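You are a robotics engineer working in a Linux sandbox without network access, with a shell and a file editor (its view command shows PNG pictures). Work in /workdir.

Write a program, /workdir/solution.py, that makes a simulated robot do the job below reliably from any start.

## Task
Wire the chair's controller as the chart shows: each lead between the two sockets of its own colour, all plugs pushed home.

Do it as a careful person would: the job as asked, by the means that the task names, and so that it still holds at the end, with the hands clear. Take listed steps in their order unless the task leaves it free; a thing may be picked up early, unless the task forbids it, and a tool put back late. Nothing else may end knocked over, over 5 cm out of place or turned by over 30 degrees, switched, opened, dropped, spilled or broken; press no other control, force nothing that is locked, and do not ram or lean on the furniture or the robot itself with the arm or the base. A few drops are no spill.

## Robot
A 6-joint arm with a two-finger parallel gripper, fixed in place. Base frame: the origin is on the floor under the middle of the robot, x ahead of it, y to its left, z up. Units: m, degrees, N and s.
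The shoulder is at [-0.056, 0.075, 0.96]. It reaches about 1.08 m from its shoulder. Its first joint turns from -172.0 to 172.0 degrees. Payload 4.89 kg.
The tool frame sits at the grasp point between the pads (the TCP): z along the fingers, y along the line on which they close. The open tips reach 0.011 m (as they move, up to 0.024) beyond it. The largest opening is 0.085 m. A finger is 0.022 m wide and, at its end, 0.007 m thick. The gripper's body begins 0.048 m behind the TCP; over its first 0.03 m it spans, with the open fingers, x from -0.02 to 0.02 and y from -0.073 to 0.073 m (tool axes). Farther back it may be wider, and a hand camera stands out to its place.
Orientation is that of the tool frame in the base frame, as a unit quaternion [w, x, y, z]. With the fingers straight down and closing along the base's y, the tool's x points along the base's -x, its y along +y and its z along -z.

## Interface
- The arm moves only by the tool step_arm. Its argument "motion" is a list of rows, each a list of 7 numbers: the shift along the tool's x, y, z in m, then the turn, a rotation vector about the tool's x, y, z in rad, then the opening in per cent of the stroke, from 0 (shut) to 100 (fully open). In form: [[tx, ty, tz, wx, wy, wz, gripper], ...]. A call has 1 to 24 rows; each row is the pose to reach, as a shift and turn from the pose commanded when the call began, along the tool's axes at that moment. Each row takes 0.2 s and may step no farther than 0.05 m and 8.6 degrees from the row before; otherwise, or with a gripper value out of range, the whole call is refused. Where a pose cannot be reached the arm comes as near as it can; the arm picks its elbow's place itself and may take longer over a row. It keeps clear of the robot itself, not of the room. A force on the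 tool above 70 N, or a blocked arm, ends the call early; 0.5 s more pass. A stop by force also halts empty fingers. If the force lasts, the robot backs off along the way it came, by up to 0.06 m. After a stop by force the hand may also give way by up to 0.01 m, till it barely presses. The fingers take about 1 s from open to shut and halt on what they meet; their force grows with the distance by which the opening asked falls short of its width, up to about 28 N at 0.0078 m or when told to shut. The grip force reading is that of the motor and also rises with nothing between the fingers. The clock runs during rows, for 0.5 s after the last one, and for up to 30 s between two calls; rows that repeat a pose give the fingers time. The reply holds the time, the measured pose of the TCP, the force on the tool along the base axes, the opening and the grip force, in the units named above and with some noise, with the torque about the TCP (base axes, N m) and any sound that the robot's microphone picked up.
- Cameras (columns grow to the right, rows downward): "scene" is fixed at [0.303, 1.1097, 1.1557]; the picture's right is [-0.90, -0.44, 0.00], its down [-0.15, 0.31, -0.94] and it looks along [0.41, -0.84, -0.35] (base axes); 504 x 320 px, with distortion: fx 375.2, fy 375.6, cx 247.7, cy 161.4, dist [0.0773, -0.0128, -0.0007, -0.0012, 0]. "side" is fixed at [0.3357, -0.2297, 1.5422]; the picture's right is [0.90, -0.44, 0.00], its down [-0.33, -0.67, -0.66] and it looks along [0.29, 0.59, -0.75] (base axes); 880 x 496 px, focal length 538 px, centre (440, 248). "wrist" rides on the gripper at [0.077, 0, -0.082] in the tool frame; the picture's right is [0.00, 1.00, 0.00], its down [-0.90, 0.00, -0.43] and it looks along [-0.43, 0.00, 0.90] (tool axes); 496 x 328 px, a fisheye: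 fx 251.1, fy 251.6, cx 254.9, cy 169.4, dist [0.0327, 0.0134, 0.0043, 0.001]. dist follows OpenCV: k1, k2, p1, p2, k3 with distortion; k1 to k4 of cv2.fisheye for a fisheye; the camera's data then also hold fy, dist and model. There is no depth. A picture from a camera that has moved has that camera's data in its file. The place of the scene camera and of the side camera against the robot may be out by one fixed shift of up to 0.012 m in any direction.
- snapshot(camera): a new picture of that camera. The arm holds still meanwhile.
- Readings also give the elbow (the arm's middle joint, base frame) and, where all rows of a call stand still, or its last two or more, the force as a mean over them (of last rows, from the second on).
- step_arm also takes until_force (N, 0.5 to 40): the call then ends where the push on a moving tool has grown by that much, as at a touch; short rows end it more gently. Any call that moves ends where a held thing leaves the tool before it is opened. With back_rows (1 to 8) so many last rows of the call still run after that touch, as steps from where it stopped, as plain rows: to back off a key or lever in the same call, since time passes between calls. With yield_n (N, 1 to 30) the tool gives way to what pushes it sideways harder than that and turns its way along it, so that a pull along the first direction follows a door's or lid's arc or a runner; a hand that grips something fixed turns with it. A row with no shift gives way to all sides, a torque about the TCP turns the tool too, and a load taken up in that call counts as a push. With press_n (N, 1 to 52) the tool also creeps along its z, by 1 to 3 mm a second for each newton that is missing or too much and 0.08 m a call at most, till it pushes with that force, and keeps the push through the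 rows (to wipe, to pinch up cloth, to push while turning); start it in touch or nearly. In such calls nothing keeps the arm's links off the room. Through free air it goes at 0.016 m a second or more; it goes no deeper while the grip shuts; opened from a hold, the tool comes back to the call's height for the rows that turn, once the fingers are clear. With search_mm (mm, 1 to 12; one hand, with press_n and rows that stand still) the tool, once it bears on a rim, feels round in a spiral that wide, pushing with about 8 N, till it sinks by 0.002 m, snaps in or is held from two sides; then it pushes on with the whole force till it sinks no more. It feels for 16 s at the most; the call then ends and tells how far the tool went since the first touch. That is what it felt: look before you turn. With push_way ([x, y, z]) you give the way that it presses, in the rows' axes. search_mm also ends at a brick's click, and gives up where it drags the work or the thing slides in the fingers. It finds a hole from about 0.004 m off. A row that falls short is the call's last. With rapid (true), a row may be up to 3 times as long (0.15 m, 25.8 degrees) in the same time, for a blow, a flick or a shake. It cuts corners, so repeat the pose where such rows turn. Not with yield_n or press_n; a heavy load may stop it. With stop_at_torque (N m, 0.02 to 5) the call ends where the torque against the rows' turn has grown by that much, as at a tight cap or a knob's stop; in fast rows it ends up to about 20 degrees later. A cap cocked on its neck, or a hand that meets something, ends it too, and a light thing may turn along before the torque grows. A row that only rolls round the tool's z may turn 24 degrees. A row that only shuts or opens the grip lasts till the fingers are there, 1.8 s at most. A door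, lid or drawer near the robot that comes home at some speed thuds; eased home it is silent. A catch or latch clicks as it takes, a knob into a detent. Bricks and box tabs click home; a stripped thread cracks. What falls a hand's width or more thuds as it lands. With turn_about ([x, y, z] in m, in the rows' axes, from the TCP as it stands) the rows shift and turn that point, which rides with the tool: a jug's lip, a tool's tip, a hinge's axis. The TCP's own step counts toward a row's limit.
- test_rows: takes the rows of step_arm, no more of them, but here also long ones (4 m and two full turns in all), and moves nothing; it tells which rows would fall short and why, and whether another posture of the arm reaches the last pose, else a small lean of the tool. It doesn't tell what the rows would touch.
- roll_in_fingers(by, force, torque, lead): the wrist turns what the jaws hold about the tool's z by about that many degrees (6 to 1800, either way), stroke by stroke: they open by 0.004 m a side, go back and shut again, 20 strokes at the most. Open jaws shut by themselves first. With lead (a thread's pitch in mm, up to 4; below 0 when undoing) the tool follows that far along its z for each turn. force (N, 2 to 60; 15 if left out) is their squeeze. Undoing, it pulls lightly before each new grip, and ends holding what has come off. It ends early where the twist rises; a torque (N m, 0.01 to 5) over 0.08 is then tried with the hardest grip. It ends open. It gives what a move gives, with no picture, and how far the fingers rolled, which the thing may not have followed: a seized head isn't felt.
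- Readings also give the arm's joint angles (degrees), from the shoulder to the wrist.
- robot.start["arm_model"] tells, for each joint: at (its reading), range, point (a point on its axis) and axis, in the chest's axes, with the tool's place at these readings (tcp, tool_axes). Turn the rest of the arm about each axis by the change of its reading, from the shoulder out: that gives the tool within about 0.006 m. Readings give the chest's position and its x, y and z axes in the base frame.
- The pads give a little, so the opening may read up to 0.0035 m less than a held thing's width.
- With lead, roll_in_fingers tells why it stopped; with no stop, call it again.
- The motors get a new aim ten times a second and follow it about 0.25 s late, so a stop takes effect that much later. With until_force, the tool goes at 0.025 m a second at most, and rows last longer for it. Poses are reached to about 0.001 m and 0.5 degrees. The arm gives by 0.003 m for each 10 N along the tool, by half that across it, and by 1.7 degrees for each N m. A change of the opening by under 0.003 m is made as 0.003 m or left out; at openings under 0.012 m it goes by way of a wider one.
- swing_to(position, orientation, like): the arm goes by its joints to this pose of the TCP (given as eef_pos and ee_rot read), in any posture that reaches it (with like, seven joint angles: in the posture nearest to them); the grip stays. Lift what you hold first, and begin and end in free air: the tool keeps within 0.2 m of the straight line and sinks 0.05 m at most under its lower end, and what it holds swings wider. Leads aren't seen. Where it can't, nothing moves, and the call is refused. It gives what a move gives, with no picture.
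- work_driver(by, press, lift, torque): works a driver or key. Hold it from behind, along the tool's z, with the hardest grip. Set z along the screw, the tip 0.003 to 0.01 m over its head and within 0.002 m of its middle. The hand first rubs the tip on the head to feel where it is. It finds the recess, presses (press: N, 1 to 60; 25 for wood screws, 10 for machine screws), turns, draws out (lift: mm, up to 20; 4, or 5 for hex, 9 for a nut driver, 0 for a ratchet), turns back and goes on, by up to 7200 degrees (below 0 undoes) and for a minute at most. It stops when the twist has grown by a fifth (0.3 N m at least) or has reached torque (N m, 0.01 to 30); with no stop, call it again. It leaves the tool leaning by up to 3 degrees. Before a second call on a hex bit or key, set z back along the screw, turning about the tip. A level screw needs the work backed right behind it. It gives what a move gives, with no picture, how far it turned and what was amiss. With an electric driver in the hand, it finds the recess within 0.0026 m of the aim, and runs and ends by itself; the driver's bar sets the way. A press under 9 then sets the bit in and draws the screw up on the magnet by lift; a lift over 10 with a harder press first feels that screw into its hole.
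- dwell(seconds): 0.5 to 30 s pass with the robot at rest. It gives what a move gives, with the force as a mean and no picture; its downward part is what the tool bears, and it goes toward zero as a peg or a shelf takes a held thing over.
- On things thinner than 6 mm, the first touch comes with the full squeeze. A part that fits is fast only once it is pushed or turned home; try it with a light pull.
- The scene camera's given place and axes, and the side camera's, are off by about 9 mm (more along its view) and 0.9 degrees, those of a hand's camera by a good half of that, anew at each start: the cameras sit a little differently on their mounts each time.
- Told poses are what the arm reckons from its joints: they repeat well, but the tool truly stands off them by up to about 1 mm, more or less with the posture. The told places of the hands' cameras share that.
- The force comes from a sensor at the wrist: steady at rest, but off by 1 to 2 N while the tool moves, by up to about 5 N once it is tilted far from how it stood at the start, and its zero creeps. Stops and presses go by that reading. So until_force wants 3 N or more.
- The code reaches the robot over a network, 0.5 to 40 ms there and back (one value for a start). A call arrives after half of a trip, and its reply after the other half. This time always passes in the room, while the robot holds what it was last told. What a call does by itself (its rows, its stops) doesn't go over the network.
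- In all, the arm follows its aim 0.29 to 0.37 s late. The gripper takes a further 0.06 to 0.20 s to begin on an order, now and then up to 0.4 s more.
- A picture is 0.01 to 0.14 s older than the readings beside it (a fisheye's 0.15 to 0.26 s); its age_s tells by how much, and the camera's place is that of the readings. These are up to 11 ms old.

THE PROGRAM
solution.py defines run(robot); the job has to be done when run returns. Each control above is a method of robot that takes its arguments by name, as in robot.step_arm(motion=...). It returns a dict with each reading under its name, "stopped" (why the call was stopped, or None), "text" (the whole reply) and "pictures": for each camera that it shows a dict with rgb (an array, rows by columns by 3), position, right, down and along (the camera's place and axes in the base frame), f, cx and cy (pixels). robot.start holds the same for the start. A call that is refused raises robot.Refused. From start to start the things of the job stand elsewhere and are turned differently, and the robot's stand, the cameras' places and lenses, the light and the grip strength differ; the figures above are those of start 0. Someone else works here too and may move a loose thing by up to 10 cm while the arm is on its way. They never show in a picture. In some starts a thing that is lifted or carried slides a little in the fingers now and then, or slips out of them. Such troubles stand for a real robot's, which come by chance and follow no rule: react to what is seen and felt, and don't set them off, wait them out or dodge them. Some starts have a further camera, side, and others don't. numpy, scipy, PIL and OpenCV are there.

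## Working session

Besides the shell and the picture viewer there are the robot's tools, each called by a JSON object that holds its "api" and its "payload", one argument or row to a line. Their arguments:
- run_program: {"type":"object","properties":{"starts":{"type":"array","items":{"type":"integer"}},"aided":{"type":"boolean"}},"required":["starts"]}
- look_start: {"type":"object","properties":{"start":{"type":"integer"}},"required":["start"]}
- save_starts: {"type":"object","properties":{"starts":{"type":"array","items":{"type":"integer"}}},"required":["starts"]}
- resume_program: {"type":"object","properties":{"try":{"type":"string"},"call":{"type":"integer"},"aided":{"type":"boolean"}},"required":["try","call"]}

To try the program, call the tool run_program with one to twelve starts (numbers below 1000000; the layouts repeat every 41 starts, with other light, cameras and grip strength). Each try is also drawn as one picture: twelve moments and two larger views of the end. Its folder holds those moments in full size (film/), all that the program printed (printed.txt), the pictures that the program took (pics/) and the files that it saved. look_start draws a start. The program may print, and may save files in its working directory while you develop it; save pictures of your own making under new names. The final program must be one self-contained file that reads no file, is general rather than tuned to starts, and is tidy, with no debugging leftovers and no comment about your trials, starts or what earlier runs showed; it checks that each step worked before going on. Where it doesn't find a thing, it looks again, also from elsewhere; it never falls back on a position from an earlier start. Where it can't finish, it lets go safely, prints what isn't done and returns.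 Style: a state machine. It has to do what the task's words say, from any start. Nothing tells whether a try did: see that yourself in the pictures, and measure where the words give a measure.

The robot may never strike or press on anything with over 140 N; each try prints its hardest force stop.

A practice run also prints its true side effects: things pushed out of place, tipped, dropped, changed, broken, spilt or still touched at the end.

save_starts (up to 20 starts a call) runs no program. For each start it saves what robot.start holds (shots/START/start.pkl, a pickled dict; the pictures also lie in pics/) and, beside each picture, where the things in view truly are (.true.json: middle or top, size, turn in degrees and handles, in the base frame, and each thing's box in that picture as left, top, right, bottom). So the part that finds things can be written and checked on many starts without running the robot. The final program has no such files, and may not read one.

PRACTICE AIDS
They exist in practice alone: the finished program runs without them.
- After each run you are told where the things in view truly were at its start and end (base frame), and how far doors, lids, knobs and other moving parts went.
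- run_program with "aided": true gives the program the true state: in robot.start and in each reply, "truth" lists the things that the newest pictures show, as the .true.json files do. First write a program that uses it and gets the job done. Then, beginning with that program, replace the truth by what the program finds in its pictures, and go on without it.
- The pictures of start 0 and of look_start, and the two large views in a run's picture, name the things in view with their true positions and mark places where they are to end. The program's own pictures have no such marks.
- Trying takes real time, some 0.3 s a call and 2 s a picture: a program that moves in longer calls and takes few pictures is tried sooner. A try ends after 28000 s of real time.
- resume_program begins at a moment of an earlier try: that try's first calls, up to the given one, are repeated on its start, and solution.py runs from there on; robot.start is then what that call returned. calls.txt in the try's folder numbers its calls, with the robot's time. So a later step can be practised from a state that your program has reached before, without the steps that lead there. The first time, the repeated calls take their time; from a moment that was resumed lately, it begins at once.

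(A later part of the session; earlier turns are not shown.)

```bash
cd /workdir && cat src/z_job.py
```

```text
# ---------------------------------------------------------------- the job

class Job:
    """The state machine: each state is a method that returns the next state, or None at the end.

    Once:           survey > measure
    For each plug:  scan > choose > approach > take > carry > align > insert > push > release > inspect
    At the end:     check_all > finish
    After trouble:  pull_out, withdraw, put_down, lost, regrip, give_up
    """

    MOST_SETBACKS = 40

    # Passes over the bench: the stops along the row, and how far before and above the sockets.
    SWEEPS = (((-0.3, -0.1, 0.1, 0.3), 0.125, 0.17),
              ((-0.42, -0.14, 0.14, 0.42), 0.23, 0.15),
              ((-0.36, -0.18, 0, 0.18, 0.36), 0.04, 0.11))

    def __init__(self, robot):
        self.arm = Arm(robot)
        self.row = None
        self.scene = self.socket = self.plug = self.cord = self.grasp = self.hold = None
        self.way_back = []
        self.pushes = self.setbacks = 0
        self.lookouts = [((0.57, 0.28, 0.97), 35), ((0.50, 0.15, 0.97), 40), ((0.55, 0.45, 0.97), 35),
                         ((0.62, 0.25, 1.00), 25), ((0.42, 0.25, 0.95), 45)]

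    def run(self):
        state = self.survey
        try:
            while state:
                log('STATE', state.__name__, self.arm.reply['time_s'])  #D
                state = state()
        except self.arm.robot.Refused:
            log('REFUSED')  #D
            self.give_up()

    @property
    def high(self):
        """The height at which the fingertips pass over everything."""
        return self.row.bench + UNIT_HEIGHT + 0.02

    def survey(self):
        """Find the row of sockets from afar, trying one lookout after another."""
        if not self.lookouts:
            return self.give_up
        place, lean = self.lookouts.pop(0)
        self.arm.move(np.array(place), hand(0, lean))
        places = sockets_in_line(spot_sockets(self.arm.look(), BENCH_GUESS + SOCKET_HEIGHT))
        if len(places) < 5:
            return self.survey
        self.row = Row(places)
        return self.measure

    def measure(self):
        """See the sockets from close by and from several sides: their exact places and their colours."""
        arm, row = self.arm, self.row
        middle = np.median(row.along(row.places))
        views = []
        for across in (0.30, 0.15, 0, -0.15, -0.30):
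            arm.move(row.point(middle + across, 0.055, 0.075), hand(row.heading, 40))
            views.append(arm.look())
        if not row.collect(views):
            return self.survey
        middle = np.median(row.along(row.places))
        for across, before, above, yaw, lean in ((-0.07, 0.05, 0.075, 40, 30), (0.07, 0.05, 0.075, -40, 30),
                                                 (0, 0.06, 0.095, 0, 62), (0, 0.05, 0.075, 0, 5)):
            arm.move(row.point(middle + across, before, above), hand(row.heading + yaw, lean))
            views.append(arm.look())
        misfit = row.adjust(views, arm.mount)
        dbg('misfit', misfit, arm.mount * 1e3, row.middle)  #D
        if misfit > 0.5 or not row.name_colours(views):
            return self.survey
        EXTRA['row'] = dict(places=row.places, sockets=[(s.colour, s.place) for s in row.sockets])  #D
        return self.scan

    def overview(self, stops, before, above):
        """Pictures of the bench from above, at these stops along the row."""
        arm, row = self.arm, self.row
        arm.opening = STROKE
        middle = np.mean([row.along(socket.place) for socket in (row.sockets[0], row.sockets[-1])])
        views = []
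        for across in sorted(middle + np.array(stops), reverse=bool(row.along(arm.place) > middle)):
            arm.travel(*arm.within_reach(row.point(across, before, above), row.heading, 0), self.high)
            views.append(arm.look())
        return views

    def scan(self):
        """Find the loose plugs; look again from elsewhere while some are missing."""
        row = self.row
        empty = sum(not socket.filled for socket in row.sockets)
        if self.arm.tugged:             # plugs that were home may have come loose
            self.arm.tugged = False
            for socket in row.sockets:
                socket.latched = min(socket.latched, 1)
            return self.check_all
        if not empty:
            return self.check_all
        views = []
        for sweep in self.SWEEPS:
            views += self.overview(*sweep)
            self.scene = Scene(row, self.arm.reach, views)
            dbg('found', len(self.scene.plugs), 'of', empty, [(p.colour, round(float(p.score), 2)) for p in self.scene.plugs if p.score < 0.6])  #D
            if len(self.scene.plugs) == empty:
                break
        return self.choose

    def choose(self):
        """Pick the next plug: one that is free, and whose cord will not come to lie on others."""
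        row, scene = self.row, self.scene
        options = []
        for rank, colour in enumerate(next_colours(scene.plugs, row)):
            plugs = sorted((p for p in scene.plugs if p.colour == colour), key=lambda p: row.along(p.place))
            sockets = [s for s in row.sockets if s.colour == colour and not s.filled]
            if len(sockets) == 1 and not plugs:
                options.append((1.5 * rank + 0.7 * sockets[0].tries - BLOCKED, None, sockets[0], None))
            if len(plugs) < len(sockets):
                sockets.sort(key=lambda s: sum(np.linalg.norm(s.place - p.place) for p in plugs))
            for plug, socket, outward in zip(plugs, sockets, (-1, 1)):
                grasp = scene.plug_grasp(plug, socket)
                cost = min(grasp.cost, BLOCKED) if grasp else BLOCKED
                if len(sockets) == 1:
                    cost -= BLOCKED
                else:
                    cost += 2 * ramp(outward * (row.along(plug.place) - row.along(socket.place)), 0.0, 0.1)
                    cost += 2 * (len(plugs) == 1)
                options.append((cost + 1.5 * rank + 0.7 * socket.tries, plug, socket, grasp))
                dbg('option', colour, plug.place, round(plug.heading), round(options[-1][0], 2), grasp and grasp.info, truth_err(plug))  #D
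        if not options:
            return self.retry(self.check_all, weight=6)
        _, self.plug, self.socket, self.grasp = min(options, key=lambda option: option[0])
        dbg('chosen', self.socket.colour, self.plug and (fmt(self.plug.place), round(self.plug.heading)), 'to', self.socket.place)  #D
        return self.approach if self.plug else self.follow_cord

    def retry(self, state=None, weight=1):
        """Count a setback, and go on with this state or with a fresh look at the bench."""
        dbg('FAIL', caller(), self.socket and self.socket.colour)  #D
        if self.socket:
            self.socket.tries += 1
        self.setbacks += weight
        return self.give_up if self.setbacks > self.MOST_SETBACKS else state or self.scan

    def approach(self):
        """Look at the plug from close by, and settle how to take it."""
        arm, scene, plug = self.arm, self.scene, self.plug
        arm.opening = 0.05
        if self.grasp:
            arm.travel(self.grasp.place + 0.062 * UP - 0.012 * plug.axes[:, 0], self.grasp.axes, self.high)
        else:
            facing = np.clip(wrapped(plug.heading - self.row.heading), -60, 60)
            over = np.array([*(plug.place - 0.025 * self.row.into)[:2], self.high + 0.012])
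            arm.travel(*arm.within_reach(over, self.row.heading + facing, 10), self.high)
        view = arm.look()
        seen = locate_loose(plug, view, scene.views, self.row)
        dbg('hover', seen and (round(float(seen.score), 2), fmt(seen.place), truth_err(seen)))  #D
        moved = not seen or (np.linalg.norm(seen.place - plug.place) > 0.006
                             and seen.place[2] < self.row.bench + LYING + 0.002)
        if moved and self.socket.doubts < 2:
            self.socket.doubts += 1
            return self.retry()
        self.socket.doubts = 0
        if not seen:
            return self.follow_cord if self.other_socket.filled else self.pull_out
        scene.plugs[scene.plugs.index(plug)] = self.plug = seen
        scene.add(view)
        self.grasp = scene.plug_grasp(seen, self.socket)
        dbg('grasp', self.grasp and (round(self.grasp.cost, 2), self.grasp.info))  #D
        if self.grasp and self.grasp.cost < BLOCKED and self.socket.misses < 2:
            return self.take
        return self.pull_out

    @property
    def other_socket(self):
        return next(s for s in self.row.sockets if s.colour == self.socket.colour and s is not self.socket)

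    def follow_cord(self):
        """Find a plug that cannot be made out by following the cord from the lead's seated end."""
        row = self.row
        if self.plug:
            self.scene = Scene(row, self.arm.reach, [view for sweep in self.SWEEPS for view in self.overview(*sweep)])
        self.cord = trace_cord(seated_plug(self.other_socket, row), CORD_LENGTH, self.scene.views, row)[::-1]
        self.plug = plug_at_end(self.socket.colour, self.cord)
        self.scene.plugs = [plug for plug in self.scene.plugs if plug.colour != self.socket.colour]
        dbg('end of cord', self.plug.place, self.plug.axes[:, 0], truth_err(self.plug))  #D
        if np.linalg.norm(self.plug.place - self.socket.place) < 0.025:
            return self.retry(self.inspect)
        return self.hoist

    def descend(self, grasp):
        """Lower the open fingers to a grasp, feeling the way; by how much they fell short."""
        arm = self.arm
        arm.opening = grasp.opening
        arm.move(grasp.place + max(arm.place[2] - grasp.place[2] - 0.005, 0.055) * UP, grasp.axes, rest=2)
        arm.move(grasp.place + 0.055 * UP, grasp.axes, rest=2)
        arm.move(grasp.place, grasp.axes, until_force=5)
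        dbg('short', (arm.place - grasp.place) * 1e3)  #D
        return np.linalg.norm(arm.place - grasp.place)

    def let_go(self, opening=PICK_OPENING + 0.002):
        """Open the fingers just enough, and rise."""
        self.arm.grip(max(opening, self.arm.width))
        self.arm.shift(0.05 * UP, step=0.02)

    def pull_out(self):
        """Find the cord of a plug that the fingers cannot get at."""
        self.cord = trace_cord(self.plug, 0.135, self.scene.views, self.row)
        return self.hoist

    def hoist(self):
        """Lift the plug by its cord and lay it down in the open."""
        arm, scene = self.arm, self.scene
        self.socket.misses = 0
        grasp = scene.cord_grasp(self.plug, self.cord, self.socket.tries)
        if not grasp:
            return self.retry()
        dbg('pull', grasp.cost, grasp.info)  #D
        way = scene.way_out(self.plug, grasp)
        if self.descend(grasp) < 0.007:
            arm.grip(0.0)
            peek(self.arm, 'cord')  #D
            if 0.001 < arm.width < 0.012:
                for pose in way:
                    if not arm.tow(*pose):
                        arm.tow(grasp.place + 0.003 * UP, grasp.axes)
                        break
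                    peek(self.arm, 'hoist')  #D
        self.let_go(CORD_OPENING)
        return self.retry()

    def take(self):
        """Grip the plug by its flanks."""
        arm = self.arm
        if self.descend(self.grasp) < 0.007:
            arm.grip(0.0)
            if abs(arm.width - PLUG_WIDTH) < 0.002:
                self.hold = Hold(self.plug, arm.place, arm.axes).centred()
                self.pushes = 0
                peek(self.arm, 'grip')  #D
                return self.carry
            if abs(arm.width - PLUG_HEIGHT) < 0.002:
                return self.roll_over
        peek(self.arm, 'badgrip')  #D
        self.let_go()
        self.socket.misses += 1
        return self.retry()

    def roll_over(self):
        """Tip a plug that lies on its side onto its face."""
        arm = self.arm
        arm.tow(arm.place + 0.02 * UP, arm.axes)
        arm.tow(*self.scene.way_over(self.plug, self.grasp))
        peek(self.arm, 'roll')  #D
        arm.grip(PICK_OPENING)
        arm.shift(-0.03 * arm.axes[:, 2])
        self.let_go()
        self.socket.misses += 1
        return self.retry()

    @property
    def held(self):
        """The plug in the fingers, where it is now."""
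        return self.hold.plug(self.arm.place, self.arm.axes)

    @property
    def holding(self):
        return self.arm.width > PLUG_WIDTH - 0.004

    @property
    def gap(self):
        """How far the held plug is from home."""
        return self.row.before(self.held.place) - SEATED

    def at_socket(self, gap, above=0.0):
        """The tool's pose that holds the plug in line with its socket, so far from home."""
        return self.hold.tool_pose(self.socket.place - (SEATED + gap) * self.row.into + above * UP, self.row.axes)

    def carry(self):
        """Bring the plug before its socket, over the leads that are already in."""
        arm, plug = self.arm, self.plug
        place = self.held.place
        over_nose = self.scene.cords_at(plug.place, plug.heading, (0.006, 0.026), (-0.016, 0.017), ALOFT,
                                        plug.other_colours)
        if over_nose > 0.2:             # draw it out from under that cord first
            dbg('back out')  #D
            place = place - 0.035 * unit(plug.axes[:, 0] * [1, 1, 0]) + 0.002 * UP
        lifted = np.array([*(place - 0.008 * self.row.into)[:2], self.socket.place[2] + 0.025])
        poses = [self.hold.tool_pose(point, self.held.axes) for point in (place, lifted)]
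        self.way_back = []
        for pose in poses + [self.at_socket(0.028, 0.025), self.at_socket(0.017)]:
            free = np.linalg.norm(arm.place - pose[0]) < 0.002 or arm.tow(*pose)
            if not self.holding:
                return self.lost
            if not free:
                return self.put_down
            self.way_back.insert(0, pose)
        return self.align

    def align(self):
        """See how the plug sits in the fingers, and line it up with the socket."""
        arm = self.arm
        expected = self.held  #D
        seen = locate_held(self.held, arm.look())
        if not seen:
            arm.tow(*self.at_socket(0.028, 0.015))
            seen = locate_held(self.held, arm.look())
            dbg('FAIL unseen in hand', bool(seen))  #D
        if seen:
            dbg('in hand', seen.score, (seen.place - expected.place) @ expected.axes * 1e3, np.degrees(rotvec(expected.axes.T @ seen.axes)), truth_err(seen))  #D
            self.hold = Hold(seen, arm.place, arm.axes)
        if not self.scene.fit_for(self.hold, self.socket, spare=0.009):
            return self.put_down
        arm.move(*self.at_socket(0.015), rest=2)
        return self.insert if self.holding else self.lost

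    def insert(self):
        """Feel the nose into the socket."""
        arm = self.arm
        self.pushes += 1
        arm.snapped = False
        arm.move(*self.at_socket(-0.002), until_force=12)
        dbg('probe gap', self.gap * 1e3, arm.snapped)  #D
        if self.holding and self.gap > NOSE_IN and self.pushes > 1:
            peek(self.arm, 'rim')  #D
            arm.send([(arm.place, arm.axes)] * 4, press_n=9, search_mm=4, push_way=(self.row.into @ arm.axes).tolist())
            dbg('search gap', self.gap * 1e3, arm.snapped)  #D
            if self.holding and not arm.snapped:
                nose = self.held.points(np.array([NOSE[1, 0], 0, 0]))
                arm.move(*self.hold.tool_pose(nose - (NOSE[1, 0] + 0.002) * self.row.into, self.row.axes))
        if not self.holding:
            return self.lost
        return self.push if self.gap <= NOSE_IN else self.withdraw

    def push(self):
        """Push the plug firmly against its stop; it snaps shortly before."""
        arm = self.arm
        arm.shift((self.gap + 0.011) * self.row.into, until_force=32)
        dbg('push gap', self.gap * 1e3, arm.snapped, arm.force)  #D
        if not self.holding:
            return self.lost
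        home = arm.snapped or self.socket.latched or (self.pushes > 2 and self.gap < HOME_GAP)
        return self.release if home else self.withdraw

    def withdraw(self):
        """Back out after a push that did not get home."""
        peek(self.arm, 'nosnap')  #D
        self.arm.shift((self.gap - 0.017) * self.row.into, until_force=22)
        dbg('withdrawn', self.gap * 1e3)  #D
        if not self.holding:
            return self.lost
        if self.gap < 0.005:
            return self.release
        return self.align if self.pushes < 4 else self.put_down

    def put_down(self):
        """Lay the plug back where it came from, to take it afresh."""
        arm = self.arm
        peek(self.arm, 'putdown')  #D
        for pose in self.way_back[:-1]:
            if not arm.tow(*pose):
                break
        arm.shift((self.row.bench + LYING - self.held.place[2]) * UP, until_force=4)
        self.let_go()
        self.socket.misses += 1
        return self.retry()

    def lost(self):
        """The plug has left the fingers."""
        peek(self.arm, 'lost')  #D
        self.let_go()
        near = np.linalg.norm(self.arm.place - self.socket.place) < 0.1
        return self.retry(self.inspect if near else self.scan)

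    def release(self):
        """Ease the push, let go and rise clear."""
        arm, row = self.arm, self.row
        push = -arm.force @ row.into
        if push > 4:
            arm.shift(-(push - 2) * 0.00016 * row.into)
        self.let_go()
        self.socket.latched += 1
        return self.inspect

    def look_at(self, socket):
        """The plug in this socket, looked for from up to three sides; or None."""
        arm, row = self.arm, self.row
        arm.opening = 0.05
        for yaw in (0, 30, -30):
            place = socket.place - 0.035 * turn('z', yaw) @ row.into + 0.075 * UP
            arm.travel(*arm.within_reach(place, row.heading + yaw, 12), self.high - 0.015)
            seen = locate_seated(socket, arm.look(), row)
            dbg('seat', socket.colour, seen and (round(float(seen.score), 2), 'gap', float(round(1e3 * (row.before(seen.place) - SEATED), 1)), round(seen.heading - row.heading, 1), truth_err(seen)))  #D
            if seen or not socket.latched:
                break
        if not seen:
            socket.latched = 0
        return seen

    def is_home(self, plug, socket):
        """A plug is home if it was pushed till it latched and shows neither gap nor skew.

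        A second push settles doubts."""
        if not plug or not socket.latched:
            return False
        lenience = min(socket.latched, 2)
        return (abs(self.row.before(plug.place) - SEATED) < lenience * HOME_GAP
                and abs(plug.heading - self.row.heading) < lenience * HOME_SKEW)

    def inspect(self):
        """See whether the plug is home; one that sticks out is gripped again."""
        self.plug = self.look_at(self.socket)
        self.socket.filled = self.is_home(self.plug, self.socket)
        if self.socket.filled:
            return self.scan
        return self.retry(self.regrip if self.plug else self.scan)

    def regrip(self):
        """Take hold of a plug that sticks in its socket."""
        arm, row = self.arm, self.row
        plug = Plug(self.plug.colour, self.socket.place - row.before(self.plug.place) * row.into, row.axes)
        underside = plug.place[2] - LYING
        opening = PICK_OPENING + 0.0008 * min(abs(self.plug.heading - row.heading), 12)
        for lean in LEANS:
            grasp = Grasp(plug.place - 0.007 * row.into, hand(row.heading, lean), underside + 0.001, opening)
            if self.scene.fit_for(Hold(plug, grasp.place, grasp.axes), self.socket):
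                break
        if self.descend(grasp) < 0.005:
            arm.grip(0.0)
            if abs(arm.width - PLUG_WIDTH) < 0.002:
                self.hold = Hold(plug, arm.place, arm.axes).centred()
                self.pushes = 1
                self.way_back = [self.at_socket(gap) for gap in (0.03, 0.09, 0.09)]
                arm.snapped = False
                return self.push
        return self.lost

    def check_all(self):
        """Look at every socket once more."""
        for socket in self.row.sockets:
            seen = self.look_at(socket)
            socket.filled = self.is_home(seen, socket)
            if seen and not socket.filled:
                self.socket = socket
                return self.retry(self.inspect)
        return self.finish if all(socket.filled for socket in self.row.sockets) else self.scan

    def retreat(self):
        """Take the hand up and back, clear of the work."""
        self.arm.shift((self.high + 0.05 - self.arm.tip[2]) * UP - 0.08 * self.row.into)

    def finish(self):
        self.retreat()
        print('All leads are wired.')
        print(self.setbacks, round(self.arm.reply['time_s']))  #D

    def give_up(self):
        """Set down whatever is held, rise clear and tell what is left to do."""
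        if not (self.row and self.row.sockets):
            print('Not done: the sockets were not found, so no lead is wired.')
            return
        if self.arm.opening == 0:
            self.arm.shift((self.row.bench - self.arm.tip[2]) * UP, until_force=4)
            self.let_go()
        self.retreat()
        left = [socket.colour for socket in self.row.sockets if not socket.filled]
        print('Not done: no plug is surely home in these sockets:', ', '.join(left))


def run(robot):
    try:  #D
        Job(robot).run()  #D
    except Exception:  #D
        import traceback; log(traceback.format_exc()); print('CRASH')  #D
    dump()  #D
    return  #D
    Job(robot).run()
```

```bash
cd /workdir && cat src/d_plugs.py src/b_view.py
```

```text
# ---------------------------------------------------------------- plugs

def box_outline(box, radius, eye):
    """Points on the outline of a rounded box as seen from eye, and their outward normals."""
    inner = box + [[radius], [-radius]]
    points, normals = [], []
    for a, i, j in itertools.product(range(3), (0, 1), (0, 1)):
        b, c = (a + 1) % 3, (a + 2) % 3
        sb, sc = 2 * i - 1, 2 * j - 1
        eb, ec = sb * (eye[b] - box[i, b]), sc * (eye[c] - box[j, c])
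        if eb * ec < 0:
            normal = np.zeros(3)
            normal[[b, c]] = unit(np.array([sb * abs(ec), sc * abs(eb)]))
            edge = np.zeros((int((inner[1, a] - inner[0, a]) / 0.002) + 1, 3))
            edge[:, a] = np.linspace(inner[0, a] + 0.0005, inner[1, a] - 0.0005, len(edge))
            edge[:, [b, c]] = inner[i, b], inner[j, c]
            points.append(edge + radius * normal)
            normals.append(np.tile(normal, (len(edge), 1)))
    return np.concatenate(points), np.concatenate(normals)


def boot_outline(eye):
    """The same for the boot: its two flanks and the arcs where it meets the body and the cord."""
    ahead = np.array([1.0, 0.0, 0.0])
    near = unit(eye * [0, 1, 1])
    side = np.cross(ahead, near)
    points, normals = [], []
    for share, sign in itertools.product((0.15, 0.35, 0.55, 0.75), (-1, 1)):
        x, radius = BOOT[0] + share * (BOOT[1] - BOOT[0])
        points.append(x * ahead + sign * radius * side)
        normals.append(sign * side)
    for (x, radius), way in ((BOOT[0], 1), ((BOOT[1, 0], CORD_RADIUS), -1)):
        for angle in (-0.6, -0.2, 0.2, 0.6):
            out = np.cos(angle) * near + np.sin(angle) * side
            points.append(x * ahead + radius * out)
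            normal = unit(np.cross(np.cross(ahead, out), eye - points[-1]))
            normals.append(normal * way * np.sign(normal[0]))
    return np.array(points), np.array(normals)


def plug_outline(eye):
    """The visible outlines of body (part 0), nose (1) and boot (2), in the plug's axes."""
    outlines = [box_outline(BODY, ROUNDING[0], eye), box_outline(NOSE, ROUNDING[1], eye), boot_outline(eye)]
    points, normals = (np.concatenate(both) for both in zip(*outlines))
    parts = np.repeat(np.arange(3), [len(p) for p, _ in outlines])
    path = points + np.arange(0.0005, 0.035, 0.002)[:, None, None] * unit(eye - points)
    in_tail = (path[..., 0] < BOOT[0, 0]) & (np.hypot(path[..., 1], path[..., 2]) < BOOT[0, 1])
    hidden = ((box_distance(path, BODY) < 0) & (parts != 0) | (box_distance(path, NOSE) < 0) & (parts != 1)
              | in_tail & (parts != 2)).any(0)
    return points[~hidden], normals[~hidden], parts[~hidden]


class Plug:
    """A plug's colour and pose, with the means to match that pose to pictures."""

    def __init__(self, colour, place, axes, where='loose'):
        self.colour, self.place, self.axes, self.where = colour, place, axes, where
        self.score = 0.0

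    def moved(self, shift=0.0, change=np.eye(3)):
        return Plug(self.colour, self.place + shift, change @ self.axes, self.where)

    def points(self, own):
        """Points given in the plug's axes, in the base frame."""
        return self.place + own @ self.axes.T

    @property
    def heading(self):
        return heading_of(self.axes[:, 0])

    @property
    def other_colours(self):
        return [colour for colour in COLOURS if colour != self.colour]

    @property
    def inks(self):
        """The colour maps that show its body, nose and boot."""
        if self.where == 'held' and self.colour == 'white':
            return 'shaded white', 'white', 'shaded black'
        return self.colour, 'white', 'black'

    def outline(self, view):
        """The outline in this view: offsets from the middle, normals (base frame) and parts."""
        points, normals, parts = plug_outline((view.place - self.place) @ self.axes)
        if self.where == 'held':        # the pads cover the flanks
            keep = (parts > 0) | (abs(normals[:, 0]) > 1e-6) | (points[:, 0] > 0.004)
        else:                           # a socket hides the nose and has the body's colour
            keep = (points[:, 0] < 0.007) | (self.where == 'loose')
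        return points[keep] @ self.axes.T, normals[keep] @ self.axes.T, parts[keep]

    def likeness(self, view, shifts=np.zeros((1, 3))):
        """How much the view looks like this plug, from 0 to 1, for each of these shifts of it."""
        offsets, normals, parts = self.outline(view)
        places = (self.place + shifts)[:, None]
        core = grid((-0.012, -0.004, 0.004), (-0.005, 0, 0.005), (0.004,)) @ self.axes.T
        total, weights = 0.2 * view.shows(self.inks[0], places + core).mean(-1), 0.2
        for part, (ink, weight) in enumerate(zip(self.inks, (0.4, 0.22, 0.18))):
            if (parts == part).sum() > 2:
                edge, out = places + offsets[parts == part], normals[parts == part]
                total += weight * (view.shows(ink, edge - 0.0013 * out) - view.shows(ink, edge + 0.002 * out)).mean(-1)
                weights += weight
        return total / weights

    def search(self, view, shifts, turns):
        """The best likeness among all these shifts and turns (base frame) of this plug."""
        best = self
        for k, change in enumerate(turns):
            scores = self.moved(change=change).likeness(view, shifts)
            if k == 0 or scores.max() > best.score:
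                best = self.moved(shifts[scores.argmax()], change)
                best.score = scores.max()
        return best

    def edges(self, view, span):
        """For the outline's points: the rows of the fit, how far out the edge lies, and weights."""
        offsets, normals, parts = self.outline(view)
        pixel = np.linalg.norm(self.place - view.place) / view.focal[0]
        n = int(2 * span) + 5
        steps = np.arange(-n, n + 1) / 2
        points = (self.place + offsets)[:, None] + (steps * pixel)[:, None] * normals[:, None]
        colours = view.sample(view.image, view.project(points), cv2.INTER_CUBIC)
        slope = np.linalg.norm(np.roll(colours, 1, 1) - np.roll(colours, -1, 1), axis=-1)
        ink = np.choose(parts[:, None], [view.shows(name, points) for name in self.inks])
        merit = (slope / (slope + 0.06 * np.linalg.norm(colours, axis=-1) + 3) * np.roll(ink, 3, 1)
                 * (1 - 0.8 * np.roll(ink, -4, 1)) * (slope >= ndimage.maximum_filter1d(slope, 3)))
        k = (merit * np.exp(-0.5 * (steps / span) ** 2))[:, 5:-5].argmax(1) + 5
        each = np.arange(len(k))
        a, b, c = (slope[each, k + d] for d in (-1, 0, 1))
        found = steps[k] + np.clip(0.25 * (a - c) / np.minimum(a + c - 2 * b, -1e-6), -0.25, 0.25)
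        return np.c_[normals, np.cross(offsets, normals)] / pixel, found, merit[each, k]

    def fit(self, views, prior, spread):
        """Fit the outline to the views' edges; spread tells how far (m and degrees, in its
        own axes) the pose is expected to lie from that of prior."""
        plug = self
        spread = np.r_[spread[:3], np.radians(spread[3:])]
        stiff = np.kron(np.eye(2), prior.axes.T) / spread[:, None]
        for span in (3.5, 2.5, 2.0, 1.5):
            rows, found, merit = (np.concatenate(x) for x in zip(*(plug.edges(view, span) for view in views)))
            astray = stiff @ np.r_[prior.place - plug.place, rotvec(prior.axes @ plug.axes.T)]
            step = np.zeros(6)
            for scale in (span, span / 2, 0.7):
                weights = 0.5 * merit / (1 + ((found - rows @ step) / scale) ** 2)
                step = np.linalg.solve(rows.T * weights @ rows + stiff.T @ stiff,
                                       rows.T * weights @ found + stiff.T @ astray)
            plug = plug.moved(step[:3], from_rotvec(step[3:]))
        plug.score = plug.likeness(views[0])[0]
        return plug


RECOGNISED = 0.4              # likeness from which a plug counts as seen

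# How far a plug may be from where it is expected: m along and degrees about its own axes.
ON_BENCH = np.array([0.02, 0.02, 0.001, 3, 3, 40])
ON_CORDS = np.array([0.01, 0.01, 0.005, 15, 15, 20])
HELD_FAST = np.array([0.0006, 0.003, 0.0006, 1, 5, 1])
SLID = np.array([0.005, 0.003, 0.005, 1, 15, 1])
IN_SOCKET = np.array([0.005, 0.001, 0.0005, 2, 3, 3])


def plugs_in_view(view, row, colours):
    """All that looks like a plug of these colours lying on the bench in a view from above."""
    cell = 0.0015
    along, before = np.meshgrid(row.along(view.place) + np.arange(-0.3, 0.3, cell), np.arange(0.004, 0.45, cell))
    points = row.point(along[..., None], before[..., None], LYING - SOCKET_HEIGHT)
    found = []
    for colour in colours:
        mass = cv2.GaussianBlur(view.shows(colour, points), (0, 0), 0.005 / cell)
        peaks = (mass > 0.55) & (mass == ndimage.maximum_filter(mass, 15))
        for place in points[peaks][np.argsort(-mass[peaks])[:8]]:
            plug = Plug(colour, place, row.axes).search(
                view, grid(*[np.arange(-0.012, 0.013, 0.003)] * 2, (0,)), [turn('z', a) for a in range(0, 360, 15)])
            if plug.score > 0.3:
                found.append(plug.fit([view], plug, ON_BENCH))
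    return found


def find_plugs(views, row):
    """The plugs that lie on the bench: for each empty socket one at the most, the clearest first."""
    wanted = [socket.colour for socket in row.sockets if not socket.filled]
    found = [plug for view in views for plug in plugs_in_view(view, row, sorted(set(wanted)))]
    plugs = []
    for plug in sorted(found, key=lambda p: -p.score):
        if (plug.score > RECOGNISED and plug.colour in wanted and row.before(plug.place) > 0.012
                and all(np.linalg.norm(plug.place - p.place) > 0.018 for p in plugs)):
            plugs.append(plug)
            wanted.remove(plug.colour)
    return plugs


def locate_loose(plug, close, others, row):
    """The exact pose of a plug from a close view, with its height from the other views; or None."""
    shifts = grid(np.arange(-0.016, 0.021, 0.002), np.arange(-0.01, 0.011, 0.002), (0,)) @ turn('z', plug.heading).T
    seen = plug.search(close, shifts, [turn('z', a) for a in (-20, -10, 0, 10, 20)])
    seen = seen.fit([close], seen, ON_BENCH)
    if seen.score < RECOGNISED:
        return None
    other = max(others, key=lambda view: plug.likeness(view)[0])
    sights = unit(np.array([seen.place - close.place, other.place - plug.place]))
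    steps = np.linalg.lstsq(sights.T, plug.place - seen.place, rcond=None)[0]
    crossing = seen.moved(steps[0] * sights[0])
    if (np.linalg.norm(steps @ sights + seen.place - plug.place) < 0.003
            and crossing.place[2] > row.bench + LYING + 0.002):
        raised = crossing.fit([close, other], crossing, ON_CORDS)
        if raised.score > seen.score - 0.02:
            return raised
    return seen


def locate_held(expected, view):
    """The pose of the plug in the fingers, where it may have slid and tipped; or None."""
    shifts = grid(np.arange(-0.012, 0.013, 0.0015), (-0.0015, 0, 0.0015), (-0.003, 0, 0.003)) @ expected.axes.T
    tips = [from_rotvec(angle * expected.axes[:, 1]) for angle in np.arange(-0.7, 0.71, 0.1)]
    slid = expected.search(view, shifts, tips).fit([view], expected, SLID)
    across_sight = np.cross(unit(expected.place - view.place), expected.axes[:, 1])
    if abs((slid.place - expected.place) @ across_sight) < 0.0008 and slid.axes[:, 0] @ expected.axes[:, 0] > 0.997:
        slid = slid.fit([view], expected, HELD_FAST)
    stayed = expected.fit([view], expected, HELD_FAST)
    seen = slid if slid.score > stayed.score + 0.03 else stayed
    return seen if seen.score > RECOGNISED else None


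def seated_plug(socket, row, skew=0):
    """The plug of this socket when it is home, or skewed about its nose by so many degrees."""
    axes = turn('z', row.heading + skew)
    nose = socket.place + (NOSE[1, 0] - SEATED) * row.into
    return Plug(socket.colour, nose - NOSE[1, 0] * axes[:, 0], axes, 'seated')


def locate_seated(socket, view, row):
    """The plug that sticks in this socket, whether home or not; or None."""
    shifts = np.arange(-0.001, 0.013, 0.001)[:, None] * -row.into
    guesses = [seated_plug(socket, row, skew).search(view, shifts, [np.eye(3)]) for skew in (0, -7, 7)]
    straight, *skewed = (guess.fit([view], guess, IN_SOCKET) for guess in guesses)
    seen = max([straight] + [plug for plug in skewed if plug.score > straight.score + 0.05], key=lambda p: p.score)
    return seen if seen.score > RECOGNISED else None


def cord_maps(view, row, plugs):
    """For each colour, where a view allows a cord of it and where it positively shows one."""
    shown = np.stack([view.maps[colour] for colour in COLOURS], -1)
    plain = ndimage.minimum_filter(shown, (3, 3, 1))
    allowed = np.maximum(shown, 1 - np.maximum(plain.max(-1), view.maps['bench'])[..., None])
    white = COLOURS.index('white')
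    shown[..., white] *= 1 - ndimage.maximum_filter(view.maps['red'], 7)  # red blurs into green as grey

    def area(points):
        corners = np.clip(view.project(points), -9999, 9999).round().astype(np.int32)
        return cv2.fillPoly(np.zeros(shown.shape[:2], np.uint8), [corners], 1)

    for plug in plugs:
        for box, ink in ((BODY, COLOURS.index(plug.colour)), (NOSE, white)):
            corners = plug.points(grid(*(box + [[-0.0015], [0.0015]]).T))
            hull = cv2.convexHull(view.project(corners).astype(np.float32), returnPoints=False)
            shown[..., ink] *= 1 - area(corners[hull.ravel()])
    t = np.linspace(0, 2 * np.pi, 200)[:, None]
    bench = row.point(row.along(view.place) + 0.5 * np.cos(t), 0.006 + 0.5 * np.maximum(np.sin(t), 0), -SOCKET_HEIGHT)
    return allowed, shown * area(bench)[..., None]


def cord_shown(colour, points, views):
    """How well the views that take in these points agree on a cord of this colour there."""
    seen = sum(view.inside(view.project(points)) for view in views)
    return sum(view.shows(colour, points) for view in views) / np.maximum(seen, 1)


LINK = 0.005                  # step along a cord


def trace_cord(plug, length, views, row):
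    """Follow the cord from the plug's boot for this length, by a beam search; its points, a link apart."""
    paths, scores = plug.points(np.array([[[BOOT[1, 0] + LINK, 0, 0], [BOOT[1, 0], 0, 0]]])), np.zeros(1)
    bends = np.radians(grid(range(-16, 17, 4), range(-12, 13, 4)))
    lowest = row.bench + CORD_RADIUS
    for _ in range(round(length / LINK)):
        way = unit(paths[:, -1:] - paths[:, -2:-1])
        side = unit(np.cross(UP, way))
        steps = unit(way + bends[:, :1] * side + bends[:, 1:] * np.cross(way, side))
        ends = paths[:, -1:] + LINK * steps
        ends[..., 2] = np.maximum(ends[..., 2], lowest)
        shown = np.mean([cord_shown(plug.colour, ends + off * side, views) for off in (-0.0015, 0, 0.0015)], 0)
        shown -= 0.7 * cord_shown('bench', ends, views)
        totals = (scores[:, None] + shown - 3 * (bends ** 2).sum(1) - 5 * (ends[..., 2] - lowest)).ravel()
        ends, steps = ends.reshape(-1, 3), steps.reshape(-1, 3)
        order = np.argsort(-totals)[:8000]
        _, distinct = np.unique(np.c_[ends[order] / 0.002, steps[order] / 0.18].round(), axis=0, return_index=True)
        best = order[np.sort(distinct)[:400]]
        paths, scores = np.concatenate([paths[best // len(bends)], ends[best, None]], 1), totals[best]
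    return paths[0, 1:]


def plug_at_end(colour, cord):
    """The plug as it would sit on the first point of this cord."""
    ahead = unit(cord[0] - cord[4])
    left = unit(np.cross(UP, ahead))
    return Plug(colour, cord[0] - BOOT[1, 0] * ahead, np.array([ahead, left, np.cross(ahead, left)]).T)


# ---------------------------------------------------------------- pictures

def ramp(x, zero, one):
    return np.clip((x - zero) / (one - zero), 0, 1)


def colour_maps(image):
    """How well each pixel fits each lead's colour, black or the bench, judged against the bench's green."""
    pixels = image[::3, ::3].reshape(-1, 3)
    red, green, blue = pixels.T
    bench = pixels[(green > 1.25 * red) & (green > 1.05 * blue) & (green > 50)]
    bench = np.median(bench, 0) if len(bench) > 200 else np.array([0.75, 1.35, 1.05]) * pixels.mean()
    logs = np.log((cv2.GaussianBlur(image, (0, 0), 0.7) + 3) / (bench + 3).astype(np.float32))
    u, v, light = logs[..., 0] - logs[..., 1], logs[..., 2] - logs[..., 1], logs[..., 1]
    grey = ramp(u, 0.2, 0.4) * ramp(u, 1.0, 0.8) * ramp(v, -0.12, 0.03) * ramp(v, 0.5, 0.35)
    drab = ramp(u, 0.0, 0.3) * ramp(u, 1.1, 0.85) * ramp(v, -0.3, -0.05) * ramp(v, 0.6, 0.4)
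    return {'red': ramp(u, 0.8, 1.1) * ramp(v, -0.5, -0.25),
            'blue': ramp(v, 0.35, 0.55) * ramp(u, 0.6, 0.45),
            'yellow': ramp(v, -0.05, -0.35) * ramp(u, 0.25, 0.5) * ramp(u, 1.3, 1.1),
            'green': ramp(v, -0.07, -0.17) * ramp(u, 0.2, 0.03) * ramp(light, -1.7, -1.3),
            'white': grey * ramp(light, -0.6, -0.25),
            'black': drab * ramp(light, -0.1, -0.4),
            'shaded white': grey * ramp(light, -0.9, -0.6),
            'shaded black': drab * ramp(light, -0.55, -0.9),
            'bench': ramp(abs(u), 0.3, 0.2) * ramp(v, -0.13, -0.07) * ramp(v, 0.25, 0.15) * ramp(light, -0.9, -0.6)}


class View:
    """One picture of the wrist camera with its fisheye model."""

    def __init__(self, picture, mount):
        self.image = np.asarray(picture['rgb'], np.float32)
        self.size = np.array(self.image.shape[1::-1])
        self.focal = np.array([picture['f'], picture['fy']])
        self.centre = np.array([picture['cx'], picture['cy']])
        self.dist = np.asarray(picture['dist'], float)
        u, _, vt = np.linalg.svd(np.array([picture[k] for k in ('right', 'down', 'along')]).T)
        self.told = np.array(picture['position'], float), u @ vt
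        self.remount(mount)
        self.maps = colour_maps(self.image)

    def remount(self, mount):
        """Apply the camera's shift and turn on its mount, both in its own axes."""
        place, axes = self.told
        self.place, self.axes = place + axes @ mount[:3], axes @ from_rotvec(mount[3:])

    def project(self, points):
        q = (points - self.place) @ self.axes
        r = np.hypot(q[..., 0], q[..., 1]) + 1e-12
        angle = np.arctan2(r, q[..., 2])
        a2, k = angle * angle, self.dist
        bent = angle * (1 + a2 * (k[0] + a2 * (k[1] + a2 * (k[2] + a2 * k[3]))))
        return q[..., :2] * (bent / r)[..., None] * self.focal + self.centre

    def inside(self, pixels, margin=1):
        return np.all((pixels >= margin) & (pixels <= self.size - 1 - margin), axis=-1)

    def sample(self, image, pixels, how=cv2.INTER_LINEAR):
        """Values of an image of this view at a two-dimensional array of pixels."""
        return cv2.remap(image, pixels.astype(np.float32), None, how, borderMode=cv2.BORDER_REPLICATE)

    def shows(self, colour, points):
        """How well the picture fits this colour at an array of points; 0 outside the picture."""
        pixels = self.project(points)
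        flat = pixels.reshape(-1, pixels.shape[-2], 2)
        return self.sample(self.maps[colour], flat).reshape(pixels.shape[:-1]) * self.inside(pixels)
```

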